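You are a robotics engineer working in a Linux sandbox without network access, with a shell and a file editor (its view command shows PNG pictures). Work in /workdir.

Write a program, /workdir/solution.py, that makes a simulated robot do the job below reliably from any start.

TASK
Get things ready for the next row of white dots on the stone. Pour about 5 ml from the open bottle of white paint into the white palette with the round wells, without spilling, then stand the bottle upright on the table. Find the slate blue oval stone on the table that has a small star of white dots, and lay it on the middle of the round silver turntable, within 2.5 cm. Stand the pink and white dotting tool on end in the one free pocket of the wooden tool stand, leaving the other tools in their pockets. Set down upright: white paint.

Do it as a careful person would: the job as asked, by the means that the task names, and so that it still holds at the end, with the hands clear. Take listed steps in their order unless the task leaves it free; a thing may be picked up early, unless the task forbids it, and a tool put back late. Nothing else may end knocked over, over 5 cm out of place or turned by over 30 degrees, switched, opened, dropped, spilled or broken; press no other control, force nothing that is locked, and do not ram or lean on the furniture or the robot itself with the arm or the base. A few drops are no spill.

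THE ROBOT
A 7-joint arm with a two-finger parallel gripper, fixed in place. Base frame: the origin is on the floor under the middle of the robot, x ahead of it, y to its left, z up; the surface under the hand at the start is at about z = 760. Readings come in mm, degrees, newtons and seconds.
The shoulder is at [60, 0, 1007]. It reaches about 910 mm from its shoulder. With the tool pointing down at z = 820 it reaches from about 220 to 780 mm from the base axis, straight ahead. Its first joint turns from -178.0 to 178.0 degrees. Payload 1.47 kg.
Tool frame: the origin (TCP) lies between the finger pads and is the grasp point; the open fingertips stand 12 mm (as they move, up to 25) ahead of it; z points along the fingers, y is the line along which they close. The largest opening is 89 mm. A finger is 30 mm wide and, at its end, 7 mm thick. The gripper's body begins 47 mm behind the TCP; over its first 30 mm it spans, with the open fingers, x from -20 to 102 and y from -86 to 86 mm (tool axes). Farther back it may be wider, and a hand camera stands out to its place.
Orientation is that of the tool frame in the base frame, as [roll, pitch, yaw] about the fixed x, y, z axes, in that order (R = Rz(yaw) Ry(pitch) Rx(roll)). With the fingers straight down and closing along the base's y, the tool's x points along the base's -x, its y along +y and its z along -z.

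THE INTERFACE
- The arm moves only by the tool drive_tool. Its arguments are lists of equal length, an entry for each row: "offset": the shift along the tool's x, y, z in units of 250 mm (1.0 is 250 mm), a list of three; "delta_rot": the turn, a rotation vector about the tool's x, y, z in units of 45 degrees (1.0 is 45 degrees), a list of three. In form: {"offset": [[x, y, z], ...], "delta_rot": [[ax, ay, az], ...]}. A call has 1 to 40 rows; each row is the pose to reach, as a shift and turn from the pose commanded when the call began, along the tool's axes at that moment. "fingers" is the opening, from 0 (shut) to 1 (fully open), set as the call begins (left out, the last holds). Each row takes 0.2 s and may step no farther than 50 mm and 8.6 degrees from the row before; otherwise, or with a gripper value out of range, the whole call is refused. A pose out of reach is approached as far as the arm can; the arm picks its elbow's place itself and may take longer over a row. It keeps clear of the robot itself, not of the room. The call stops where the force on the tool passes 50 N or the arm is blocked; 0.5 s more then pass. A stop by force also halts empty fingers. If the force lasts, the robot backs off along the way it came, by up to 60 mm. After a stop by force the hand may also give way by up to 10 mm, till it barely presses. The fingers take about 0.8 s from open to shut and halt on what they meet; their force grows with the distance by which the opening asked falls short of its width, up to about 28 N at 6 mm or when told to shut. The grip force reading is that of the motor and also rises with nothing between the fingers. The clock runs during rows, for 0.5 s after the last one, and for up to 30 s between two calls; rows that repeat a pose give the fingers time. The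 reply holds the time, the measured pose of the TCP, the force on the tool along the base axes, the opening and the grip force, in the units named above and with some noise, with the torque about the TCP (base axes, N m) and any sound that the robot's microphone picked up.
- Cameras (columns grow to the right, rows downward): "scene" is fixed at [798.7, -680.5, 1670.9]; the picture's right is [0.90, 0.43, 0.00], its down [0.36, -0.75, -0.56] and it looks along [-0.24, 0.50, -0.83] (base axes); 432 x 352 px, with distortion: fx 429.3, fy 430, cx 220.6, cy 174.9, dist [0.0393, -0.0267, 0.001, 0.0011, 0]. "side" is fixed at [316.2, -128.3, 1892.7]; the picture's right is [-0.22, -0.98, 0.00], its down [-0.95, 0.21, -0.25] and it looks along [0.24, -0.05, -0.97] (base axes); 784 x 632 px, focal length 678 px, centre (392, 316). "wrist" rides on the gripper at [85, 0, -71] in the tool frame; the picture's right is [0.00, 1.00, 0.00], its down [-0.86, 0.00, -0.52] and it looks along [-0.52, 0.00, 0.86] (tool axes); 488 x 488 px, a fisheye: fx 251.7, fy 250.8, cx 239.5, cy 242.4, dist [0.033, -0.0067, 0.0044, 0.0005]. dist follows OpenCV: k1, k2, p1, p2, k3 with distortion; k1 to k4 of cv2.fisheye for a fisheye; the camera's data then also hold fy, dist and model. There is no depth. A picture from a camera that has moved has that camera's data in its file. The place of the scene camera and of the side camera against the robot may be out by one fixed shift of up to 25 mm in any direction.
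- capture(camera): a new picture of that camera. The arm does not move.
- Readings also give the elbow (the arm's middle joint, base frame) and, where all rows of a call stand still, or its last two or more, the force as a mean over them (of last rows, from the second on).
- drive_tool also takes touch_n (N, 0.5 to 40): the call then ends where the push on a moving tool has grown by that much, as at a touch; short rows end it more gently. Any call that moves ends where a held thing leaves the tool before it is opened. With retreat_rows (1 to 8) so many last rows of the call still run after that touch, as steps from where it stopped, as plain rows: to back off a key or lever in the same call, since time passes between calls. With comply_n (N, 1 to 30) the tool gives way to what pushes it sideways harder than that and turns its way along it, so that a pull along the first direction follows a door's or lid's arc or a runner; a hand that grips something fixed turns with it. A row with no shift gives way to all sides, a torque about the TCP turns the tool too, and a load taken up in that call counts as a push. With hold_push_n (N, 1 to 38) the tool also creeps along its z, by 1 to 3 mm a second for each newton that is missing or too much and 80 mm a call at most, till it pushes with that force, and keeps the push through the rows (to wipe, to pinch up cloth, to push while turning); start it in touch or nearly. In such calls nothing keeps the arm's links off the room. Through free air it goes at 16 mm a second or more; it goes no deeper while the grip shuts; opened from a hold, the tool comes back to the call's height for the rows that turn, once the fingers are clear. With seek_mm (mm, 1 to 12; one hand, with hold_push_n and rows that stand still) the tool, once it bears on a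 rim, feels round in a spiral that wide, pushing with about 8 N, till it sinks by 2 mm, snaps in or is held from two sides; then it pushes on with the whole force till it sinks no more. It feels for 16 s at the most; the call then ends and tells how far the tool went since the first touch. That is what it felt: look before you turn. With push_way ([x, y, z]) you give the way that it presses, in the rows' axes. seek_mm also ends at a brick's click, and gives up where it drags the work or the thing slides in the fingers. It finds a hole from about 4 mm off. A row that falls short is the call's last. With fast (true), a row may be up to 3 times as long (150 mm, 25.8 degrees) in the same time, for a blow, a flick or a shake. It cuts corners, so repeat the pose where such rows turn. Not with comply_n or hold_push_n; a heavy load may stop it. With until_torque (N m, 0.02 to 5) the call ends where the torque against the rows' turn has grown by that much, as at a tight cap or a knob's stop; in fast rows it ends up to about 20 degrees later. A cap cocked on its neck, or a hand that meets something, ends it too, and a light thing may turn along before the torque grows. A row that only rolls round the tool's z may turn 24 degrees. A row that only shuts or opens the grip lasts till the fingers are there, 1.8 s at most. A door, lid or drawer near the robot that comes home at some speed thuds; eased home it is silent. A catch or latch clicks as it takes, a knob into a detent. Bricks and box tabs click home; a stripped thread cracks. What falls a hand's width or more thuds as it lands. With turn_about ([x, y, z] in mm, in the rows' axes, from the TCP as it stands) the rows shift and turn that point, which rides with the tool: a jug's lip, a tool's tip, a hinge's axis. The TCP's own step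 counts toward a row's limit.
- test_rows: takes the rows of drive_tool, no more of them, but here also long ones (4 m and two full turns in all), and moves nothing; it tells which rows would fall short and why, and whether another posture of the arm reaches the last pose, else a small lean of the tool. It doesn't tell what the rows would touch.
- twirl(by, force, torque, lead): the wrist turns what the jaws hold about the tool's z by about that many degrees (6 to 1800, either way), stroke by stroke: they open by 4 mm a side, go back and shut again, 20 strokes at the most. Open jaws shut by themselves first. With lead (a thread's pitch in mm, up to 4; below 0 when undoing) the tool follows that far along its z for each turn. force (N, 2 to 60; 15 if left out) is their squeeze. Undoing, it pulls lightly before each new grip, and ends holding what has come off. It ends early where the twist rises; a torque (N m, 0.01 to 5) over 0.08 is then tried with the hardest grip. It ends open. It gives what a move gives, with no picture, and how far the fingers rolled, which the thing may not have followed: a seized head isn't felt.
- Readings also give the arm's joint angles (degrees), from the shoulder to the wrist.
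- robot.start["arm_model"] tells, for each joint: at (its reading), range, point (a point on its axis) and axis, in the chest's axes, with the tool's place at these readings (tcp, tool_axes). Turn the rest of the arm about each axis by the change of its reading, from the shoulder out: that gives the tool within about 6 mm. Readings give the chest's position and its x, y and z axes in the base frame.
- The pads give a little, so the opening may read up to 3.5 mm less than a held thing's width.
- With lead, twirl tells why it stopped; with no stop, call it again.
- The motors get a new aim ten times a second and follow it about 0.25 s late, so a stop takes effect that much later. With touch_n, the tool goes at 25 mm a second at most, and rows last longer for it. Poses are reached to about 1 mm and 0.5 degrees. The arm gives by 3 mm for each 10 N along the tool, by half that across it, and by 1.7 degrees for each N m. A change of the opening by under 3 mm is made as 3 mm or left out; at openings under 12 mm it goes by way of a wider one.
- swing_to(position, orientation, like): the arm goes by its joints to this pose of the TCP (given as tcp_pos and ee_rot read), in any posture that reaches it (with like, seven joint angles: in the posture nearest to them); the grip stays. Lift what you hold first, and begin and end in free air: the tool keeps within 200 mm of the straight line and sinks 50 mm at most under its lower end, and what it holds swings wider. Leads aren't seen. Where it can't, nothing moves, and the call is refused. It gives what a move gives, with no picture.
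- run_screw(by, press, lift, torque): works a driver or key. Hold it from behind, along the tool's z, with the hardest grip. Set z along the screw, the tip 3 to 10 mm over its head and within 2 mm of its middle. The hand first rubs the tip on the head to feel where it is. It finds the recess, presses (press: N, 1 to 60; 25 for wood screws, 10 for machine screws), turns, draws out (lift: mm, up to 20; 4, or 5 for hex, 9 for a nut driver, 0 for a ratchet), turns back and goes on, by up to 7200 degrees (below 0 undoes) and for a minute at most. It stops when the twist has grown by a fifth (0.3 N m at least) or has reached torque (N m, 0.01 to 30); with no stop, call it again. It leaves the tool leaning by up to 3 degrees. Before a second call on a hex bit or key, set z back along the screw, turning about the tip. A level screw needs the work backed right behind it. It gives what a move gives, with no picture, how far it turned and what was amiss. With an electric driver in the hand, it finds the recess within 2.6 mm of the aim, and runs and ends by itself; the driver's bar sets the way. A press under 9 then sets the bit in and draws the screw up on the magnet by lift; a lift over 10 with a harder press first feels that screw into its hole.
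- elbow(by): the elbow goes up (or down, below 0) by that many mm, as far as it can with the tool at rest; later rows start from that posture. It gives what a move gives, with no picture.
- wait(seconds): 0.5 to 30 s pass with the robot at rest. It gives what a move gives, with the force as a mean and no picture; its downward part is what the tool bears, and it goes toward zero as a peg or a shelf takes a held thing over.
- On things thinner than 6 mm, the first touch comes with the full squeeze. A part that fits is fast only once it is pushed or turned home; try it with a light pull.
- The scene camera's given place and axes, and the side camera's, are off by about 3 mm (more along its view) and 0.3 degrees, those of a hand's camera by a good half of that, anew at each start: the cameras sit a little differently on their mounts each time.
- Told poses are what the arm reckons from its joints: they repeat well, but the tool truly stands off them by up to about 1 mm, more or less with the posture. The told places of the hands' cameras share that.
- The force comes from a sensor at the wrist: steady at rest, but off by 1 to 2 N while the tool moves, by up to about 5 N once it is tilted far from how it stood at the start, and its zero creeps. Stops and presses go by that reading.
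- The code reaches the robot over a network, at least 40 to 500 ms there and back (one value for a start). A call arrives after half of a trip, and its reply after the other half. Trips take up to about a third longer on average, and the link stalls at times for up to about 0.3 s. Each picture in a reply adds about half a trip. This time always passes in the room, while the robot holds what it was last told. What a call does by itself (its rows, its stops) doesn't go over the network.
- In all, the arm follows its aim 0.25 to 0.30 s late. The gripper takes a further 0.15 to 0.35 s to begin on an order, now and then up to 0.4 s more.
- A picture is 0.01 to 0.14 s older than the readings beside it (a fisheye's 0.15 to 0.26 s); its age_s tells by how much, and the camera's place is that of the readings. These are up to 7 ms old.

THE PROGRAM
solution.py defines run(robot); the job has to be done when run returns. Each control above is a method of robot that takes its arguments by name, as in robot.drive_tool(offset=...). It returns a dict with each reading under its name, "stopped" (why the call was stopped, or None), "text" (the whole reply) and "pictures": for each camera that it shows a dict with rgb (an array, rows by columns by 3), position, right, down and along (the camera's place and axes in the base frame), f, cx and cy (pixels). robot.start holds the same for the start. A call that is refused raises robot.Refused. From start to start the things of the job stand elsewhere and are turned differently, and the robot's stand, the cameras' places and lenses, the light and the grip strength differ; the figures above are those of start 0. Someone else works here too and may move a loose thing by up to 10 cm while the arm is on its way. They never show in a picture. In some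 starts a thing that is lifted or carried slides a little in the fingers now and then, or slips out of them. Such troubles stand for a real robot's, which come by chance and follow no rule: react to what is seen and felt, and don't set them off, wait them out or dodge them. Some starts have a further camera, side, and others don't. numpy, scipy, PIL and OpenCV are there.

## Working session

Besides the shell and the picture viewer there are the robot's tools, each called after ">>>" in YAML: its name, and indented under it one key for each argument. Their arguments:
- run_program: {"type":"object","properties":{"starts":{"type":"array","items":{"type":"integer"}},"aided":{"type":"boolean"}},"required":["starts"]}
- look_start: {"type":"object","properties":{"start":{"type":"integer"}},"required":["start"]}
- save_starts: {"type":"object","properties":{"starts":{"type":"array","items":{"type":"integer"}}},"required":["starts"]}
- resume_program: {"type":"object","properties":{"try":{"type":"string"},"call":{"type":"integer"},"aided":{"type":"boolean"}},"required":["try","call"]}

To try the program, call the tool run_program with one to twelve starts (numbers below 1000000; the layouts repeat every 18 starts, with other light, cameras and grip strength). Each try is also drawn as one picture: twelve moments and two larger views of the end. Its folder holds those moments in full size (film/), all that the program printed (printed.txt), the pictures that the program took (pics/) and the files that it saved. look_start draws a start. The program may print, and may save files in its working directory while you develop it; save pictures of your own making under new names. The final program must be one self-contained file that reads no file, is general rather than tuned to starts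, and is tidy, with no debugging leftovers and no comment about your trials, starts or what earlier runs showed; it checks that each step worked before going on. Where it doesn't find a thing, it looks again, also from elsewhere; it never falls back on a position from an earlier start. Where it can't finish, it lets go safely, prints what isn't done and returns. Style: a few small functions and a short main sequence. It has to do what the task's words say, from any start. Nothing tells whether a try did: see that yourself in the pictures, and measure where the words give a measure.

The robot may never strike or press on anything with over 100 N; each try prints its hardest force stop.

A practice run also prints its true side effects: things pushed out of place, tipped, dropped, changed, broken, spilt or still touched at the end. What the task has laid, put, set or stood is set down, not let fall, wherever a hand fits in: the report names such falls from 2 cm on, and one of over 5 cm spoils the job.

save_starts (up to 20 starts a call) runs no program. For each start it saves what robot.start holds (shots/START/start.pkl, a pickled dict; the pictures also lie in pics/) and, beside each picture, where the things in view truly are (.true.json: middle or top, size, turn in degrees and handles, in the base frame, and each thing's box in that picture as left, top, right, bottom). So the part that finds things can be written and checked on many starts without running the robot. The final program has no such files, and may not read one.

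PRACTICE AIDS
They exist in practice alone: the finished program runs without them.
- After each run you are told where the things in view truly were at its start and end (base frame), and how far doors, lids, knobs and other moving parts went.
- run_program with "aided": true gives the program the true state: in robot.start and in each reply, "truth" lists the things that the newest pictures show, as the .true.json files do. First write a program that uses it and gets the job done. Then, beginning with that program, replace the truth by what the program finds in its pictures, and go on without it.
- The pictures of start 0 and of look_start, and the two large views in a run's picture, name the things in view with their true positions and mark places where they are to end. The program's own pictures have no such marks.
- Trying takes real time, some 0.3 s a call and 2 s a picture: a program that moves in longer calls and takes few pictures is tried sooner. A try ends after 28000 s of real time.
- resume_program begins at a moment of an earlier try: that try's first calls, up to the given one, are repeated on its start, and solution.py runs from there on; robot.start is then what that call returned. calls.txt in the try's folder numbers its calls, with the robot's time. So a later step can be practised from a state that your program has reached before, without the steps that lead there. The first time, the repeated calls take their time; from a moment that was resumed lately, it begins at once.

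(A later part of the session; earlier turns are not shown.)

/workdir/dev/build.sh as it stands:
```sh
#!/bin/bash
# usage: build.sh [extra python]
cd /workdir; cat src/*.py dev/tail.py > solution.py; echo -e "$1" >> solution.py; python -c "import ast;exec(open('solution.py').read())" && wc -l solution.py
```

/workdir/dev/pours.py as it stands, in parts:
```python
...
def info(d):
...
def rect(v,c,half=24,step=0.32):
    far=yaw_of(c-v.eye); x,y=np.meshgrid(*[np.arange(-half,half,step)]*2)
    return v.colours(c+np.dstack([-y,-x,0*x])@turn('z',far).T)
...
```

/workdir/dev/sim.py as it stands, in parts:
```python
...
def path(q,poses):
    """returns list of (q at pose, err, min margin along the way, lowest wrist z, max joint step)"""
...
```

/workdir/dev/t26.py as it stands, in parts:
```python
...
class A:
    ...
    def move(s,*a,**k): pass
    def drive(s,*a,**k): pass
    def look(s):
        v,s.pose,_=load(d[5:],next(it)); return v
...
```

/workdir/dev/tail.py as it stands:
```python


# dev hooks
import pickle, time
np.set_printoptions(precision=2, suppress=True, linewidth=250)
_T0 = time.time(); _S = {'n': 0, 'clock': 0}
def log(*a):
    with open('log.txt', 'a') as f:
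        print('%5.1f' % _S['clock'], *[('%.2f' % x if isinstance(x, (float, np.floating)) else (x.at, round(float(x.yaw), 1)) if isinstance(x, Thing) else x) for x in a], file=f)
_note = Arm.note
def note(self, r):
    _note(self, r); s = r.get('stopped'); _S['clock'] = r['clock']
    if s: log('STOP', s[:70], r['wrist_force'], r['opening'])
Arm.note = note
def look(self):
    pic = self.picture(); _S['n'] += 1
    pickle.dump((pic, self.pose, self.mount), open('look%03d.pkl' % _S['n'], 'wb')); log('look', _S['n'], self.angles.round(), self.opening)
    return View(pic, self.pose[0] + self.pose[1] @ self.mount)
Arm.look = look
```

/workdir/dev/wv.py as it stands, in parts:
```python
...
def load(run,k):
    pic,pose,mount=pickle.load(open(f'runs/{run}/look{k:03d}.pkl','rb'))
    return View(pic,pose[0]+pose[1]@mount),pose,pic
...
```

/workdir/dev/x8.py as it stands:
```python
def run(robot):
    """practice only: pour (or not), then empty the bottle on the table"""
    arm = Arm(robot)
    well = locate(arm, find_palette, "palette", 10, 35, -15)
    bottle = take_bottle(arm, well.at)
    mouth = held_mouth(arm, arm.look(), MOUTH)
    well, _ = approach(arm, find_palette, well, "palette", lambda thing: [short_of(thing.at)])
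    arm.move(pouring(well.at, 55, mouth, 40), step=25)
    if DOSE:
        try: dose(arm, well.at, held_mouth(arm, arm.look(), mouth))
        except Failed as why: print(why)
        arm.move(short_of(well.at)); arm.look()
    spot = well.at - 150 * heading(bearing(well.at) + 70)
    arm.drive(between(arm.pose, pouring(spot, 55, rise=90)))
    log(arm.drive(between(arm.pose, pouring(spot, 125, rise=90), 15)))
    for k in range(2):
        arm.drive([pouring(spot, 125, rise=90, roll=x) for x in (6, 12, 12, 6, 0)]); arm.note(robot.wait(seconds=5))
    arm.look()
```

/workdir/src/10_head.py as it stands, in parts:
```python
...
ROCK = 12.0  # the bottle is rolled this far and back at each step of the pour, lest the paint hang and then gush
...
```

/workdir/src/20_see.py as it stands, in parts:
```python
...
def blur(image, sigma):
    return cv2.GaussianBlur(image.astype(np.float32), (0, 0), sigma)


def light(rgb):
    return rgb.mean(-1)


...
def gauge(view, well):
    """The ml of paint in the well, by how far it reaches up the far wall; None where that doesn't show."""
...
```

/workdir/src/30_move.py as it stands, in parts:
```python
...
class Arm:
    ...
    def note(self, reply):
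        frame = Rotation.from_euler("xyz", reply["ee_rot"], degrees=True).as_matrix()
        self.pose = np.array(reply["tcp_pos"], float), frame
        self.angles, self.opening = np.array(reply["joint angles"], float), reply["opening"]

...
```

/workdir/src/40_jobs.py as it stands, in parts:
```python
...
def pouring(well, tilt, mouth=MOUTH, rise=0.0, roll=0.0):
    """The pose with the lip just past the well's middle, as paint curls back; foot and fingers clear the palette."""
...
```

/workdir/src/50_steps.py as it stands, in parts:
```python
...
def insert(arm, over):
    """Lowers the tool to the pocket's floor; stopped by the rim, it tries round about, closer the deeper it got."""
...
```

View /workdir/v/m.png

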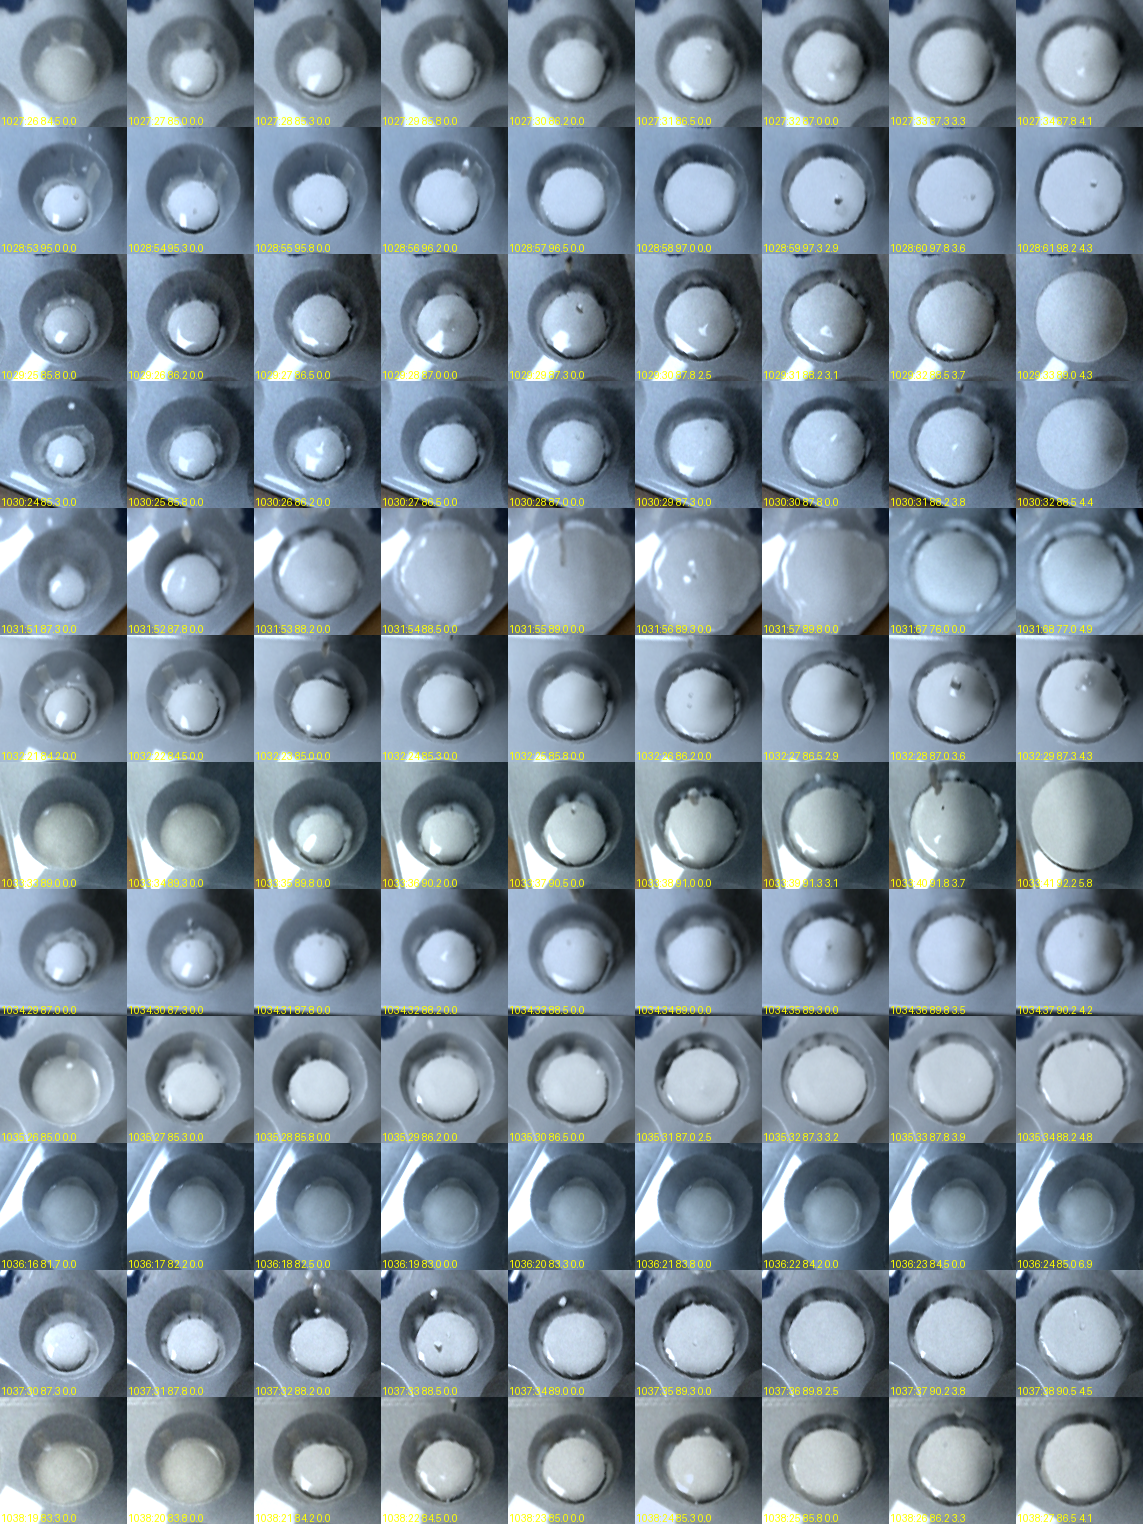

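```bash
cd /workdir; f(){ awk '$2=="look"{printf "\n%s L%s op%s",$1,$3,$NF} $2=="mouth"||$2=="rim"||$2=="gauge"||$2=="tilt"||$2=="FAILED"{$1="";printf " |%s",$0}' $1 | tr -s ' '; }; f runs/041_start1031/log.txt | sed -n '7,23p;28,33p;44,60p' | cut -c1-170; echo; f runs/041_start1033/log.txt | sed -n '28,43p' | cut -c1-170
```

```text
29.7 L6 op32.80 | mouth [-0.09 -0.15 -0. ] 0.99 0.99
32.6 L7 op32.80
34.9 L8 op32.80 | mouth [-4.41 -0.21 -0. ] 0.90 0.91
37.7 L9 op32.80 | mouth [-4.12 -0.48 -0. ] 0.47 0.60 | rim [ 0.21 -0.89 0. ] 0.38 | gauge 14.50 0.18 0.14 | tilt 76.00 poured 0
40.0 L10 op32.80 | mouth [-4.18 -0.47 -0. ] 0.45 0.59 | rim [ 0.1 -0.83 0. ] 0.38 | gauge 14.80 0.20 0.22 | tilt 77.00 poured 0
42.5 L11 op32.80 | mouth [-4.18 -0.47 -0. ] 0.45 0.58 | rim [ 0.39 -0.49 0. ] 0.38 | gauge 14.80 0.21 0.20 | tilt 78.00 poured 0
44.9 L12 op32.80 | mouth [-4.18 -0.47 -0. ] 0.44 0.52 | rim [ 0.67 -0.99 0. ] 0.37 | gauge 15.30 0.18 0.16 | tilt 79.00 poured 0
47.3 L13 op32.80 | mouth [-4.18 -0.47 -0. ] 0.44 0.53 | rim [0.31 3. 0. ] 0.44 | gauge 15.40 0.16 0.13 | tilt 79.85 poured 0
49.8 L14 op32.80 | mouth [-5.61 -0.46 -0. ] 0.47 0.54 | rim [0.11 3.92 0. ] 0.48 | gauge 15.10 0.20 0.16 | tilt 80.57 poured 0
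52.2 L15 op32.80 | mouth [-5.59 -0.49 -0. ] 0.56 0.62 | rim [-0.41 4.15 0. ] 0.39 | gauge 15.30 0.22 0.07 | tilt 81.19 poured 0
54.7 L16 op32.80 | mouth [-5.45 -0.42 -0. ] 0.54 0.59 | rim [0.36 3.53 0. ] 0.41 | gauge 8.00 0.29 0.05 | tilt 81.71 poured 0
57.2 L17 op32.80 | mouth [-5.36 -0.53 -0. ] 0.54 0.57 | rim [ 0.96 -0.46 0. ] 0.29 | gauge 15.60 0.25 0.06 | tilt 82.15 poured 0
59.7 L18 op32.80 | mouth [-7.22 -0.29 -0. ] 0.55 0.62 | rim [0.16 3.76 0. ] 0.43 | gauge 8.00 0.64 0.07 | tilt 82.55 poured 0
62.1 L19 op32.80 | mouth [-6.96 -0.22 -0. ] 0.56 0.63 | rim [-0.19 4.91 0. ] 0.39 | gauge 8.00 0.60 -0.00 | tilt 82.95 poured 0
64.6 L20 op32.80 | mouth [-6.77 -0.31 -0. ] 0.55 0.62 | rim [ 0.47 -1.04 0. ] 0.25 | gauge 8.00 0.63 -0.01 | tilt 83.35 poured 0
67.1 L21 op32.80 | mouth [-6.87 -0.27 -0. ] 0.55 0.61 | rim [ 0.93 -0.36 0. ] 0.27 | FAILED the well is not under the bottle's lip
92.8 L22 op88.90
117.5 L27 op32.80 | mouth [ 0.14 -0.13 0. ] 0.98 0.98
120.5 L28 op32.80
122.8 L29 op32.80 | mouth [-0.23 -0.22 -0. ] 0.88 0.88
125.8 L30 op32.80 | mouth [ 0.04 -0.4 -0. ] 0.46 0.60 | rim [0.57 2.21 0. ] 0.46 | gauge 9.10 0.73 0.31 | tilt 76.00 poured 0
128.3 L31 op32.80 | mouth [ 0.04 -0.4 -0. ] 0.35 0.53 | rim [ 0.75 -0.77 0. ] 0.41 | gauge 8.30 0.57 0.24 | tilt 77.00 poured 0
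130.7 L32 op32.80 | mouth [ 0.04 -0.4 -0. ] 0.30 0.50 | rim [0.32 2.58 0. ] 0.47 | gauge 8.60 0.68 0.28 | tilt 78.00 poured 0
157.7 L43 op33.20 | mouth [ 0.04 -0.4 0. ] 0.33 0.57 | rim [0.16 2.92 0. ] 0.44 | gauge 8.00 0.50 0.22 | tilt 84.15 poured 0
160.2 L44 op33.20 | mouth [ 0.04 -0.4 0. ] 0.31 0.58 | rim [0.62 2.75 0. ] 0.44 | gauge 8.40 0.50 0.22 | tilt 84.55 poured 0
162.8 L45 op33.20 | mouth [ 0.04 -0.4 0. ] 0.29 0.58 | rim [0.75 2.65 0. ] 0.43 | gauge 8.60 0.43 0.19 | tilt 84.95 poured 0
165.3 L46 op33.20 | mouth [ 0.04 -0.4 0. ] 0.29 0.47 | rim [0.25 2.74 0. ] 0.40 | gauge 8.00 0.54 0.28 | tilt 85.35 poured 0
167.7 L47 op33.20 | mouth [ 0.04 -0.4 0. ] 0.23 0.46 | rim [0.57 3.14 0. ] 0.48 | gauge 8.00 0.38 0.27 | tilt 85.75 poured 0
170.2 L48 op33.20 | mouth [ 0.04 -0.4 0. ] 0.23 0.42 | rim [0.66 2.87 0. ] 0.49 | gauge 8.00 0.36 0.24 | tilt 86.15 poured 0
172.6 L49 op33.20 | mouth [ 0.04 -0.4 0. ] 0.37 0.48 | rim [1.77 3.4 0. ] 0.53 | gauge 8.00 0.36 0.23 | tilt 86.55 poured 0
175.1 L50 op33.20 | mouth [ 0.04 -0.4 0. ] 0.30 0.51 | rim [1.97 5.24 0. ] 0.56 | gauge 8.00 0.32 0.27 | tilt 86.95 poured 0
177.5 L51 op33.20 | mouth [ 0.04 -0.4 0. ] 0.37 0.48 | rim [1.8 3.53 0. ] 0.56 | gauge 8.00 0.43 0.37 | tilt 87.35 poured 0
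180.0 L52 op33.20 | mouth [ 0.04 -0.4 0. ] 0.25 0.53 | rim [-1.16 4.71 0. ] 0.61 | gauge 8.30 0.87 0.54 | tilt 87.75 poured 0
182.4 L53 op33.20 | mouth [ 0.04 -0.4 0. ] 0.17 0.45 | rim [1.24 0.68 0. ] 0.91 | gauge 14.80 0.70 0.83 | tilt 88.15 poured 0
184.9 L54 op33.20 | mouth [ 0.04 -0.4 0. ] 0.12 0.45 | rim [1.24 0.8 0. ] 0.31 | gauge 14.30 0.33 0.40 | tilt 88.55 poured 0
187.3 L55 op33.20 | mouth [ 0.04 -0.4 0. ] 0.17 0.43 | rim [1.06 0.72 0. ] 0.42 | gauge 22.60 0.27 0.32 | tilt 88.95 poured 0
189.8 L56 op33.20 | mouth [ 0.04 -0.4 0. ] 0.13 0.47 | rim [1.31 0.84 0. ] 0.44 | gauge 21.80 0.33 0.25 | tilt 89.35 poured 0
192.4 L57 op33.20 | mouth [ 0.04 -0.4 0. ] 0.14 0.45 | rim [1.8 2.25 0. ] 0.19 | gauge 20.50 0.38 0.35 | tilt 89.75 poured 0
194.9 L58 op33.20 | mouth [ 0.04 -0.4 0. ] 0.17 0.44 | rim [ 0.44 -0.24 0. ] 0.27 | FAILED the well is not under the bottle's lip
222.7 L59 op88.90

109.1 L27 op33.10 | mouth [-0.59 -0.36 0. ] 0.30 0.56 | rim [0.71 1.58 0. ] 0.50 | gauge 8.00 0.88 0.34 | tilt 86.55 poured 0
112.3 L28 op33.10 | mouth [-0.59 -0.36 0. ] 0.21 0.41 | rim [-0.02 3.64 0. ] 0.47 | gauge 8.80 0.88 0.39 | tilt 86.95 poured 0
115.7 L29 op33.10 | mouth [-0.59 -0.36 0. ] 0.31 0.48 | rim [-0.62 3.99 0. ] 0.48 | gauge 8.90 0.85 0.38 | tilt 87.35 poured 0
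119.0 L30 op33.10 | mouth [-0.59 -0.36 0. ] 0.27 0.41 | rim [-1.19 4.5 0. ] 0.46 | gauge 8.90 0.86 0.37 | tilt 87.75 poured 0
122.4 L31 op33.10 | mouth [-0.59 -0.36 0. ] 0.29 0.38 | rim [0.24 1.97 0. ] 0.52 | gauge 8.70 0.86 0.39 | tilt 88.15 poured 0
125.8 L32 op33.10 | mouth [-0.59 -0.36 0. ] 0.25 0.36 | rim [0.43 1.6 0. ] 0.55 | gauge 8.90 0.86 0.33 | tilt 88.55 poured 0
129.2 L33 op33.10 | mouth [-0.59 -0.36 0. ] 0.25 0.36 | rim [0.05 3.84 0. ] 0.41 | gauge 9.20 0.88 0.34 | tilt 88.95 poured 0
132.5 L34 op33.10 | mouth [-0.59 -0.36 0. ] 0.28 0.57 | rim [0.58 1.89 0. ] 0.52 | gauge 9.10 0.87 0.38 | tilt 89.35 poured 0
135.9 L35 op33.10 | mouth [-0.59 -0.36 0. ] 0.23 0.51 | rim [0.3 1.92 0. ] 0.56 | gauge 8.00 0.96 0.67 | tilt 89.75 poured 0
139.2 L36 op33.10 | mouth [-0.59 -0.36 0. ] 0.37 0.41 | rim [0.66 1.43 0. ] 0.57 | gauge 9.10 0.85 0.64 | tilt 90.15 poured 0
142.5 L37 op33.10 | mouth [-0.59 -0.36 0. ] 0.34 0.33 | rim [0.62 1.31 0. ] 0.66 | gauge 8.90 0.84 0.69 | tilt 90.55 poured 0
145.8 L38 op33.10 | mouth [-0.59 -0.36 0. ] 0.25 0.29 | rim [0.86 1.37 0. ] 0.86 | gauge 11.20 0.76 0.80 | tilt 90.95 poured 0
149.2 L39 op33.10 | mouth [-0.59 -0.36 0. ] 0.23 0.60 | rim [ 0.37 -0.33 0. ] 0.51 | gauge 14.10 0.75 0.85 | tilt 91.35 poured 3.06
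152.6 L40 op33.10 | gauge 16.70 0.47 0.64 | tilt 91.75 poured 3.70
155.7 L41 op33.10 | gauge 21.50 0.82 0.12 | tilt 92.15 poured 5.78
177.3 L42 op45.40
```

```bash
cd /workdir; cp -r src old/src_041; cat > dev/x9.py <<'E'
def dose(arm, well, mouth):
    rest = pouring(well, 72, mouth); arm.move(rest, step=15)
    arm.drive([rest]*3, rest); arm.look(); log('rim', np.zeros(3), 1.0); log('gauge', 0.,0.,0.); log('tilt', 72., 'poured', 0.)
    hits = 0
    for tilt in np.arange(83, 106, 1.0):
        way = [pouring(well, t, mouth) for t in np.linspace(72, tilt, 5)]
        arm.drive(way[1:] + way[-1:] * 6 + way[-2::-1] + [rest] * 2, rest)
        view = arm.look(); g = gauge(view, well) or 0
        log('tilt', tilt, 'poured', g)
        if 4.5 < g and tilt > 86: break
    arm.move(pouring(well, 55, mouth, 50), step=25)
E
dev/build.sh "$(cat dev/x9.py dev/x8.py)\nDOSE=True"
```

```text
939 solution.py
```

>>> run_program:
  starts: [1031,1033,1030]
  aided: true

```text
start 1031: the program ran to its end; ended at 144 s after 76 calls; force stops 0; side effects: paint white tipped; spilled 27 ml or g; paint white is still touched; something was spilt; picture: runs/042_start1031/film.png
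truly, at the start (base frame, mm): white paint bottle middle [368.0, 210.0, 810.0], turned 5.0 degrees; paint palette middle [563.0, 359.0, 766.0], turned -176.0 degrees; craft table top [670.0, 200.0, 760.0], turned -90.0 degrees; slate blue oval stone middle [710.0, 342.0, 770.0], turned -87.0 degrees; turntable top top [630.0, -70.0, 793.0], turned -90.0 degrees; pink and white dotting tool middle [753.0, 144.0, 766.0], turned 4.0 degrees; free tool stand pocket top [912.0, 92.0, 768.0], turned -90.0 degrees; turntable plate middle [630.0, -70.0, 788.0], turned to -0.0 degrees (shut 0.0, open 360.0)
truly, at the end (base frame, mm): white paint bottle middle [590.0, 184.0, 899.0], turned 40.0 degrees; paint palette middle [563.0, 359.0, 766.0], turned -176.0 degrees; craft table top [670.0, 200.0, 760.0], turned -90.0 degrees; slate blue oval stone middle [710.0, 342.0, 770.0], turned -87.0 degrees; turntable top top [630.0, -70.0, 793.0], turned -90.0 degrees; pink and white dotting tool middle [753.0, 144.0, 766.0], turned 4.0 degrees; free tool stand pocket top [912.0, 92.0, 768.0], turned -90.0 degrees; paper towel middle [688.0, 212.0, 760.0], its own corners [[557.0, 360.0, 760.0], [540.0, 81.0, 760.0], [819.0, 63.0, 760.0], [837.0, 343.0, 760.0]], 100% lying open; cotton swab middle [691.0, 15.0, 762.0], turned -100.0 degrees; cotton swab middle [713.0, 15.0, 762.0], turned -93.0 degrees; cotton swab middle [735.0, 15.0, 762.0], turned -86.0 degrees; turntable plate middle [630.0, -70.0, 788.0], turned to -0.0 degrees (shut 0.0, open 360.0); painting turntable middle [630.0, -70.0, 770.0], turned -90.0 degrees; blue paint pot middle [660.0, 450.0, 774.0], turned -90.0 degrees; paint bottle cap middle [460.0, 450.0, 767.0], turned -90.0 degrees; rinsing water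 cup middle [800.0, -35.0, 798.0], turned -90.0 degrees
truly, parts that move: turntable plate turns from 0 (shut) to 360 (open) degrees: -0 at the start, -0 to -0 on the way, -0 at the end

start 1033: the program ran to its end; ended at 145 s after 62 calls; force stops 0; side effects: paint white tipped; spilled 18 ml or g; paint white is still touched; something was spilt; picture: runs/042_start1033/film.png
truly, at the start (base frame, mm): white paint bottle middle [434.0, 166.0, 810.0], turned 71.0 degrees; paint palette middle [618.0, 272.0, 767.0], turned 49.0 degrees; craft table top [620.0, 150.0, 760.0], turned -90.0 degrees; slate blue oval stone middle [766.0, 263.0, 770.0], turned -87.0 degrees; turntable top top [580.0, -120.0, 793.0], turned -90.0 degrees; pink and white dotting tool middle [703.0, 94.0, 766.0], turned 4.0 degrees; free tool stand pocket top [862.0, 42.0, 768.0], turned -90.0 degrees; paper towel middle [638.0, 162.0, 760.0], its own corners [[507.0, 310.0, 760.0], [489.0, 31.0, 760.0], [769.0, 13.0, 760.0], [787.0, 293.0, 760.0]], 100% lying open; turntable plate middle [580.0, -120.0, 788.0], turned to -0.0 degrees (shut 0.0, open 360.0); cotton swab middle [641.0, -35.0, 762.0], turned -100.0 degrees; painting turntable middle [580.0, -120.0, 770.0], turned -90.0 degrees; cotton swab middle [663.0, -35.0, 762.0], turned -93.0 degrees; cotton swab middle [685.0, -35.0, 762.0], turned -86.0 degrees; paint bottle cap middle [410.0, 400.0, 767.0], turned -90.0 degrees; rinsing water cup middle [750.0, -85.0, 798.0], turned -90.0 degrees; work lamp head middle [860.0, 197.0, 1171.0], turned to -0.0 degrees (shut -40.0, open 40.0)
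truly, at the end (base frame, mm): white paint bottle middle [651.0, 106.0, 902.0], turned -24.0 degrees; paint palette middle [618.0, 272.0, 767.0], turned 49.0 degrees; craft table top [620.0, 150.0, 760.0], turned -90.0 degrees; slate blue oval stone middle [766.0, 263.0, 770.0], turned -87.0 degrees; turntable top top [580.0, -120.0, 793.0], turned -90.0 degrees; pink and white dotting tool middle [703.0, 94.0, 766.0], turned 4.0 degrees; free tool stand pocket top [862.0, 42.0, 768.0], turned -90.0 degrees; paper towel middle [638.0, 162.0, 760.0], its own corners [[507.0, 310.0, 760.0], [489.0, 31.0, 760.0], [769.0, 13.0, 760.0], [787.0, 293.0, 760.0]], 100% lying open; cotton swab middle [641.0, -35.0, 762.0], turned -100.0 degrees; cotton swab middle [663.0, -35.0, 762.0], turned -93.0 degrees; cotton swab middle [685.0, -35.0, 762.0], turned -86.0 degrees; purple and white dotting tool middle [864.0, 108.0, 836.0], turned -43.0 degrees; yellow and white dotting tool middle [864.0, 142.0, 836.0], turned -43.0 degrees; green and white dotting tool middle [864.0, 74.0, 836.0], turned -43.0 degrees; teal and white dotting tool middle [864.0, 176.0, 836.0], turned -47.0 degrees; rinsing water cup middle [750.0, -85.0, 798.0], turned -90.0 degrees
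truly, parts that move: turntable plate turns from 0 (shut) to 360 (open) degrees: -0 at the start, -0 to -0 on the way, -0 at the end; work lamp head turns from -40 (shut) to 40 (open) degrees: -0 at the start, -0 to -0 on the way, -0 at the end

start 1030: the program ran to its end; ended at 112 s after 56 calls; force stops 0; side effects: paint white tipped; spilled 22 ml or g; paint white is still touched; something was spilt; picture: runs/042_start1030/film.png
truly, at the start (base frame, mm): white paint bottle middle [335.0, 228.0, 810.0], turned -78.0 degrees; paint palette middle [725.0, 61.0, 767.0], turned 84.0 degrees; craft table top [620.0, -50.0, 760.0], turned -90.0 degrees; slate blue oval stone middle [531.0, -38.0, 770.0], turned -87.0 degrees; turntable top top [580.0, -320.0, 793.0], turned -90.0 degrees; pink and white dotting tool middle [703.0, -106.0, 766.0], turned 4.0 degrees; free tool stand pocket top [862.0, -158.0, 768.0], turned -90.0 degrees; turntable plate middle [580.0, -320.0, 788.0], turned to -0.0 degrees (shut 0.0, open 360.0); cotton swab middle [641.0, -235.0, 762.0], turned -100.0 degrees; black round stone middle [550.0, -480.0, 770.0], turned -82.0 degrees; cotton swab middle [663.0, -235.0, 762.0], turned -93.0 degrees; cotton swab middle [685.0, -235.0, 762.0], turned -86.0 degrees
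truly, at the end (base frame, mm): white paint bottle middle [683.0, -96.0, 903.0], turned 133.0 degrees; paint palette middle [725.0, 61.0, 767.0], turned 84.0 degrees; craft table top [620.0, -50.0, 760.0], turned -90.0 degrees; slate blue oval stone middle [531.0, -38.0, 770.0], turned -87.0 degrees; turntable top top [580.0, -320.0, 793.0], turned -90.0 degrees; pink and white dotting tool middle [703.0, -106.0, 766.0], turned 4.0 degrees; free tool stand pocket top [862.0, -158.0, 768.0], turned -90.0 degrees; paper towel middle [638.0, -38.0, 760.0], its own corners [[507.0, 110.0, 760.0], [489.0, -169.0, 760.0], [769.0, -187.0, 760.0], [787.0, 93.0, 760.0]], 100% lying open; purple and white dotting tool middle [864.0, -92.0, 836.0], turned -43.0 degrees; yellow and white dotting tool middle [864.0, -58.0, 836.0], turned -43.0 degrees; green and white dotting tool middle [864.0, -126.0, 836.0], turned -43.0 degrees; cotton swab middle [685.0, -235.0, 762.0], turned -86.0 degrees; teal and white dotting tool middle [864.0, -24.0, 836.0], turned -47.0 degrees; cotton swab middle [663.0, -235.0, 762.0], turned -93.0 degrees; cotton swab middle [641.0, -235.0, 762.0], turned -100.0 degrees; yellow dotting rod middle [898.0, -90.0, 828.0], turned -90.0 degrees
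truly, parts that move: turntable plate turns from 0 (shut) to 360 (open) degrees: -0 at the start, -0 to -0 on the way, -0 at the end; work lamp head turns from -40 (shut) to 40 (open) degrees: -0 at the start, -0 to -0 on the way, -0 at the end
```

```bash
cd /workdir; cat > dev/pd.py <<'E'
# pd.py N RUNGLOB : reference + last N looks of a pulsed pour, raw and as a change from the reference
import sys; sys.path.insert(0,'dev')
from pours import *
n=int(sys.argv[1]); rows=[]; diff='-d' in sys.argv
for g in [a for a in sys.argv[2:] if a!='-d']:
  for d in sorted(glob.glob('runs/'+g+'*')):
    I=info(d)
    if not I: continue
    ks,t,c=I; sel=[0]+list(range(len(ks)))[1:][-n:]; row=[]; row2=[]
    ref=rect(load(d[5:],ks[0])[0],c,26,0.45); lo,hi=np.percentile(ref,[0.5,85])
    for i in sel:
        im=rect(load(d[5:],ks[i])[0],c,26,0.45)
        a=Image.fromarray(np.clip((im-lo*.7)/(hi*1.3-lo*.7)*255,0,255).astype('u1'))
        ImageDraw.Draw(a).text((1,105),f'{d[14:]}:{ks[i]} {t[i][1]:.1f} {t[i][2]:.1f}',fill=(255,255,0)); row.append(a)
        D=np.log((blur(light(im),1)+10)/(blur(light(ref),1)+10)); row2.append(Image.fromarray(np.clip(128+D*300,0,255).astype('u1')))
    rows+=[row,row2] if diff else [row]
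w,h=rows[0][0].size; M=Image.new('RGB',(w*(n+1),h*len(rows)))
for j,row in enumerate(rows):
    for k,i in enumerate(row): M.paste(i,(w*k,h*j))
M.save('v/m.png')
E
python dev/pd.py 10 042 -d; grep -h "tilt\|FAILED" runs/042_start1031/log.txt | tr -s ' ' | tr '\n' ';'
```

```text
 39.8 tilt 72.00 poured 0.00; 43.7 tilt 83.00 poured 0; 47.7 tilt 84.00 poured 0; 51.6 tilt 85.00 poured 0; 55.6 tilt 86.00 poured 0; 59.5 tilt 87.00 poured 0; 63.5 tilt 88.00 poured 0; 67.5 tilt 89.00 poured 0; 71.4 tilt 90.00 poured 0; 75.6 tilt 91.00 poured 0; 79.5 tilt 92.00 poured 0; 83.5 tilt 93.00 poured 0; 87.4 tilt 94.00 poured 0; 91.4 tilt 95.00 poured 1.84; 95.3 tilt 96.00 poured 1.51; 99.3 tilt 97.00 poured 0;103.4 tilt 98.00 poured 0;107.4 tilt 99.00 poured 3.30;111.4 tilt 100.00 poured 2.80;115.3 tilt 101.00 poured 2.90;119.3 tilt 102.00 poured 6.11;
```

View /workdir/v/m.png

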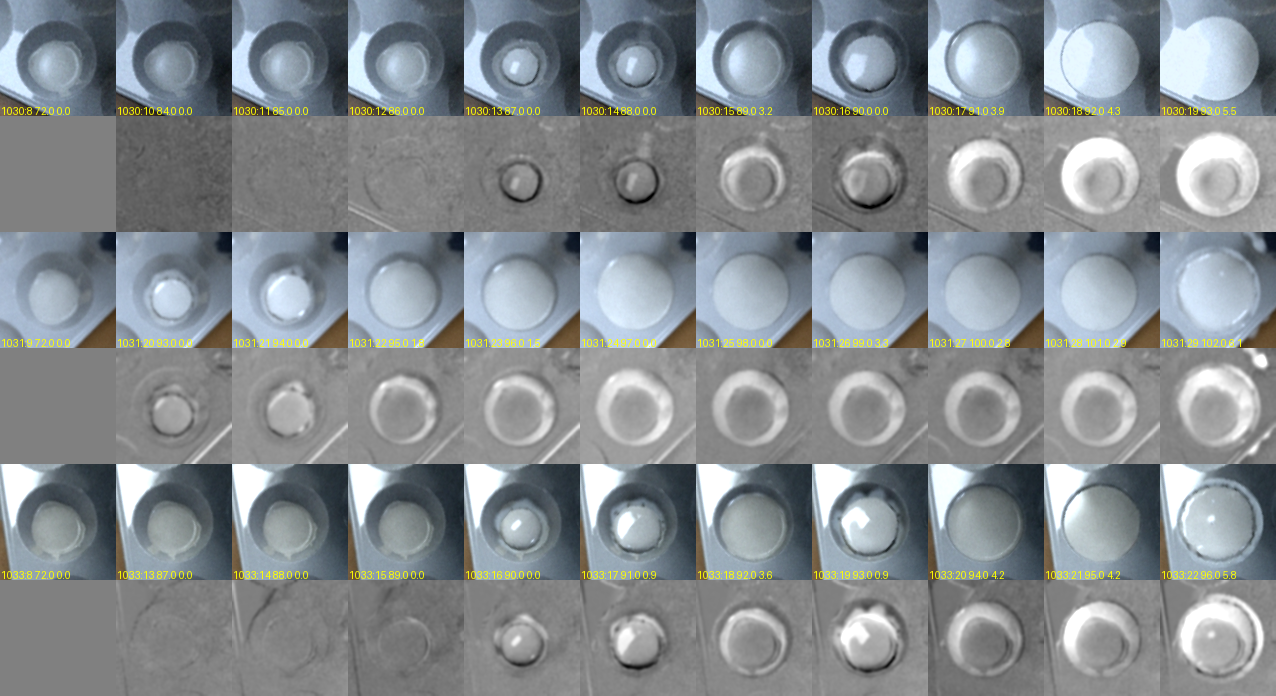

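```bash
cd /workdir; cat dev/lm.py | head -20; python dev/lm.py 5 1.0 120,130,370,400 042_start1031:6,8,9,14,18,19,20,24,28,29; grep "look" runs/042_start1031/log.txt | awk '{printf "%s:%s ",$3,$NF}'
```

```text
# lm.py cols scale crop  run:look ...
import sys,pickle,numpy as np
from PIL import Image,ImageDraw
n,scale,crop=int(sys.argv[1]),float(sys.argv[2]),sys.argv[3]
ims=[]
for a in sys.argv[4:]:
    run,ks=a.split(':')
    for k in ks.split(','):
      for k in (range(int(k.split('-')[0]),int(k.split('-')[1])+1) if '-' in k else [int(k)]):
        im=Image.fromarray(np.array(pickle.load(open(f'runs/{run}/look{k:03d}.pkl','rb'))[0]['rgb'],'u1'))
        if crop!='-': im=im.crop(tuple(map(int,crop.split(','))))
        im=im.resize((int(im.width*scale),int(im.height*scale)),Image.BICUBIC); ImageDraw.Draw(im).text((3,3),f'{run[4:]}:{k}',fill=(255,255,0)); ims.append(im)
w,h=ims[0].size; M=Image.new('RGB',(w*min(n,len(ims)),h*((len(ims)+n-1)//n)))
for k,i in enumerate(ims): M.paste(i,(w*(k%n),h*(k//n)))
M.save('v/m.png')
1:88.90 2:88.90 3:88.90 4:88.90 5:88.90 6:32.80 7:32.80 8:32.80 9:32.80 10:32.80 11:32.80 12:32.80 13:32.80 14:32.80 15:32.80 16:32.80 17:32.80 18:32.80 19:33.20 20:33.20 21:33.20 22:33.20 23:33.20 24:33.20 25:33.20 26:33.20 27:33.20 28:33.20 29:33.20 30:33.20 31:32.80 
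```

View /workdir/v/m.png

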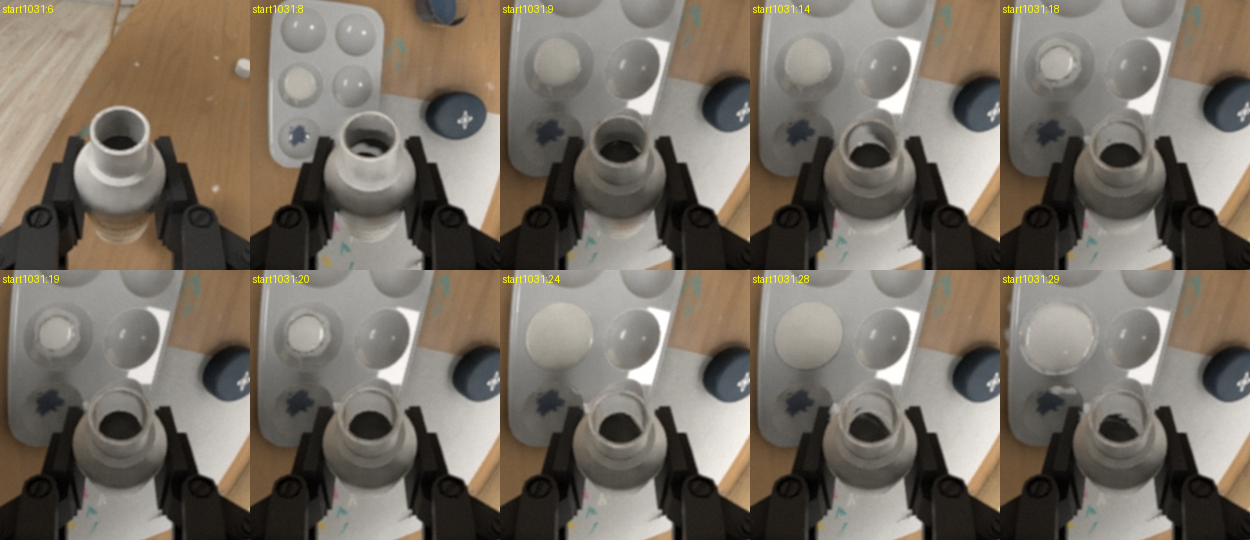

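```bash
cd /workdir; cat > dev/x9.py <<'E'
def dose(arm, well, mouth):
    rest = pouring(well, 72, mouth); arm.move(rest, step=15)
    arm.drive([rest]*3, rest); arm.look(); log('rim', np.zeros(3), 1.0); log('gauge', 0.,0.,0.); log('tilt', 72., 'poured', 0.)
    hits = 0
    for tilt in np.arange(84, 106, 1.0):
        way = [pouring(well, t, mouth) for t in np.linspace(72, tilt, 5)]
        rock = [pouring(well, tilt, mouth, roll=ROCK * part) for part in (0.5, 1, 1, 0.5, 0, 0)]
        arm.drive(way[1:] + rock + way[-2::-1] + [rest] * 2, rest)
        for k in range(3):
            if k: arm.note(arm.robot.wait(seconds=1.5))
            view = arm.look(); g = gauge(view, well) or 0
            log('tilt', tilt, 'poured', g)
        if 4.4 < g < 6.8 and tilt > 86: break
    arm.move(pouring(well, 55, mouth, 50), step=25)
E
dev/build.sh "$(cat dev/x9.py dev/x8.py)\nDOSE=True"
```

```text
942 solution.py
```

>>> run_program:
  starts: [1031,1036,1008]
  aided: true

```text
start 1031: the program ran to its end; ended at 225 s after 150 calls; force stops 0; side effects: paint white tipped; spilled 27 ml or g; paint white is still touched; something was spilt; picture: runs/043_start1031/film.png
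truly, at the start (base frame, mm): white paint bottle middle [368.0, 210.0, 810.0], turned 5.0 degrees; paint palette middle [563.0, 359.0, 766.0], turned -176.0 degrees; craft table top [670.0, 200.0, 760.0], turned -90.0 degrees; slate blue oval stone middle [710.0, 342.0, 770.0], turned -87.0 degrees; turntable top top [630.0, -70.0, 793.0], turned -90.0 degrees; pink and white dotting tool middle [753.0, 144.0, 766.0], turned 4.0 degrees; free tool stand pocket top [912.0, 92.0, 768.0], turned -90.0 degrees; turntable plate middle [630.0, -70.0, 788.0], turned to -0.0 degrees (shut 0.0, open 360.0)
truly, at the end (base frame, mm): white paint bottle middle [593.0, 183.0, 897.0], turned 42.0 degrees; paint palette middle [563.0, 360.0, 766.0], turned -176.0 degrees; craft table top [670.0, 200.0, 760.0], turned -90.0 degrees; slate blue oval stone middle [710.0, 342.0, 770.0], turned -87.0 degrees; turntable top top [630.0, -70.0, 793.0], turned -90.0 degrees; pink and white dotting tool middle [753.0, 144.0, 766.0], turned 4.0 degrees; free tool stand pocket top [912.0, 92.0, 768.0], turned -90.0 degrees; paper towel middle [688.0, 212.0, 760.0], its own corners [[557.0, 360.0, 760.0], [540.0, 81.0, 760.0], [819.0, 63.0, 760.0], [837.0, 343.0, 760.0]], 100% lying open; cotton swab middle [691.0, 15.0, 762.0], turned -100.0 degrees; cotton swab middle [713.0, 15.0, 762.0], turned -93.0 degrees; cotton swab middle [735.0, 15.0, 762.0], turned -86.0 degrees; turntable plate middle [630.0, -70.0, 788.0], turned to -0.0 degrees (shut 0.0, open 360.0); painting turntable middle [630.0, -70.0, 770.0], turned -90.0 degrees; blue paint pot middle [660.0, 450.0, 774.0], turned -90.0 degrees; paint bottle cap middle [460.0, 450.0, 767.0], turned -90.0 degrees; rinsing water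 cup middle [800.0, -35.0, 798.0], turned -90.0 degrees
truly, parts that move: turntable plate turns from 0 (shut) to 360 (open) degrees: -0 at the start, -0 to -0 on the way, -0 at the end

start 1036: the program ran to its end; ended at 165 s after 89 calls; force stops 0; side effects: paint white tipped; spilled 22 ml or g; paint white is still touched; something was spilt; picture: runs/043_start1036/film.png
truly, at the start (base frame, mm): white paint bottle middle [362.0, 393.0, 810.0], turned -125.0 degrees; paint palette middle [553.0, 381.0, 767.0], turned 21.0 degrees; craft table top [620.0, 250.0, 760.0], turned -90.0 degrees; slate blue oval stone middle [553.0, 149.0, 770.0], turned -87.0 degrees; turntable top top [580.0, -20.0, 793.0], turned -90.0 degrees; pink and white dotting tool middle [703.0, 194.0, 766.0], turned 4.0 degrees; free tool stand pocket top [862.0, 142.0, 768.0], turned -90.0 degrees; paint bottle cap middle [410.0, 500.0, 767.0], turned -90.0 degrees
truly, at the end (base frame, mm): white paint bottle middle [625.0, 213.0, 901.0], turned -168.0 degrees; paint palette middle [553.0, 381.0, 767.0], turned 21.0 degrees; craft table top [620.0, 250.0, 760.0], turned -90.0 degrees; slate blue oval stone middle [553.0, 149.0, 770.0], turned -87.0 degrees; turntable top top [580.0, -20.0, 793.0], turned -90.0 degrees; pink and white dotting tool middle [703.0, 194.0, 766.0], turned 4.0 degrees; free tool stand pocket top [862.0, 142.0, 768.0], turned -90.0 degrees; paper towel middle [638.0, 262.0, 760.0], its own corners [[507.0, 410.0, 760.0], [490.0, 131.0, 760.0], [769.0, 113.0, 760.0], [787.0, 393.0, 760.0]], 100% lying open; cotton swab middle [641.0, 65.0, 762.0], turned -100.0 degrees; cotton swab middle [663.0, 65.0, 762.0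], turned -93.0 degrees; cotton swab middle [685.0, 65.0, 762.0], turned -86.0 degrees; purple and white dotting tool middle [864.0, 208.0, 836.0], turned -43.0 degrees; yellow and white dotting tool middle [864.0, 242.0, 836.0], turned -43.0 degrees; green and white dotting tool middle [864.0, 174.0, 836.0], turned -43.0 degrees; teal and white dotting tool middle [864.0, 276.0, 836.0], turned -47.0 degrees; rinsing water cup middle [750.0, 15.0, 798.0], turned -90.0 degrees
truly, parts that move: turntable plate turns from 0 (shut) to 360 (open) degrees: -0 at the start, -0 to -0 on the way, -0 at the end

start 1008: the program ran to its end; ended at 129 s after 76 calls; force stops 0; side effects: paint white tipped; spilled 26 ml or g; paint white is still touched; something was spilt; picture: runs/043_start1008/film.png
truly, at the start (base frame, mm): white paint bottle middle [279.0, 112.0, 810.0], turned 57.0 degrees; paint palette middle [766.0, -8.0, 766.0], turned 37.0 degrees; craft table top [620.0, -150.0, 760.0], turned -90.0 degrees; slate blue oval stone middle [622.0, -18.0, 770.0], turned -87.0 degrees; turntable top top [580.0, -420.0, 793.0], turned -90.0 degrees; pink and white dotting tool middle [703.0, -206.0, 766.0], turned 4.0 degrees; free tool stand pocket top [862.0, -258.0, 768.0], turned -90.0 degrees; paint bottle cap middle [410.0, 100.0, 767.0], turned -90.0 degrees; blue paint pot middle [610.0, 100.0, 774.0], turned -90.0 degrees; small mixing cup middle [545.0, 195.0, 780.0], turned -90.0 degrees; pink pot lid middle [650.0, 185.0, 784.0], turned -90.0 degrees; paper towel middle [638.0, -138.0, 760.0], its own corners [[507.0, 10.0, 760.0], [489.0, -269.0, 760.0], [769.0, -287.0, 760.0], [786.0, -7.0, 760.0]], 100% lying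 open; paint bottle cap middle [750.0, 140.0, 856.0], turned -105.0 degrees; pink paint pot middle [650.0, 185.0, 773.0], turned -90.0 degrees; wooden stirring stick middle [603.0, 270.0, 761.0], turned -94.0 degrees; bare oval cement stone middle [550.0, 310.0, 769.0], turned -102.0 degrees
truly, at the end (base frame, mm): white paint bottle middle [720.0, -168.0, 903.0], turned -21.0 degrees; paint palette middle [766.0, -8.0, 766.0], turned 37.0 degrees; craft table top [620.0, -150.0, 760.0], turned -90.0 degrees; slate blue oval stone middle [622.0, -18.0, 770.0], turned -87.0 degrees; turntable top top [580.0, -420.0, 793.0], turned -90.0 degrees; pink and white dotting tool middle [703.0, -206.0, 766.0], turned 4.0 degrees; free tool stand pocket top [862.0, -258.0, 768.0], turned -90.0 degrees; yellow and white dotting tool middle [864.0, -158.0, 836.0], turned -43.0 degrees; purple and white dotting tool middle [864.0, -192.0, 836.0], turned -43.0 degrees; teal and white dotting tool middle [864.0, -124.0, 836.0], turned -47.0 degrees; paper towel middle [638.0, -138.0, 760.0], its own corners [[507.0, 10.0, 760.0], [489.0, -269.0, 760.0], [769.0, -287.0, 760.0], [787.0, -7.0, 760.0]], 100% lying open; green and white dotting tool middle [864.0, -226.0, 836.0], turned -43.0 degrees; orange dotting rod middle [898.0, -156.0, 828.0], turned -90.0 degrees; yellow dotting rod middle [898.0, -190.0, 828.0], turned -90.0 degrees; red dotting rod middle [898.0, -122.0, 828.0], turned -90.0 degrees; wooden tool stand middle [880.0, -190.0, 786.0], turned -90.0 degrees
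truly, parts that move: dial turns from 0 (shut) to 355 (open) degrees: 0 at the start, 0 to 0 on the way, 0 at the end; left table drawer slides from 0 (shut) to 320 (open) mm: 0 at the start, 0 to 0 on the way, 0 at the end
```

```bash
cd /workdir; cat > dev/pe.py <<'E'
# pe.py RUNGLOB per N : pulsed pours with 'per' looks per rest; columns = rests
import sys; sys.path.insert(0,'dev')
from pours import *
per=int(sys.argv[2]); n=int(sys.argv[3]); rows=[]
for d in sorted(glob.glob('runs/'+sys.argv[1]+'*')):
    ks,t,c=info(d); ref=rect(load(d[5:],ks[0])[0],c,24,0.55); lo,hi=np.percentile(ref,[0.5,85])
    for j in range(per):
        row=[]
        for i in list(range(1+j,len(ks),per))[-n:]:
            im=rect(load(d[5:],ks[i])[0],c,24,0.55)
            a=Image.fromarray(np.clip((im-lo*.7)/(hi*1.3-lo*.7)*255,0,255).astype('u1'))
            ImageDraw.Draw(a).text((1,77),f'{ks[i]} {t[i][1]:.0f} {t[i][2]:.1f}',fill=(255,255,0)); row.append(a)
        rows.append(row)
w,h=rows[0][0].size; M=Image.new('RGB',(w*n,h*len(rows)))
for j,row in enumerate(rows):
    for k,i in enumerate(row): M.paste(i,(w*k,h*j))
M.save('v/m.png')
E
python dev/pe.py 043 3 15
```

```text
(no output)
```

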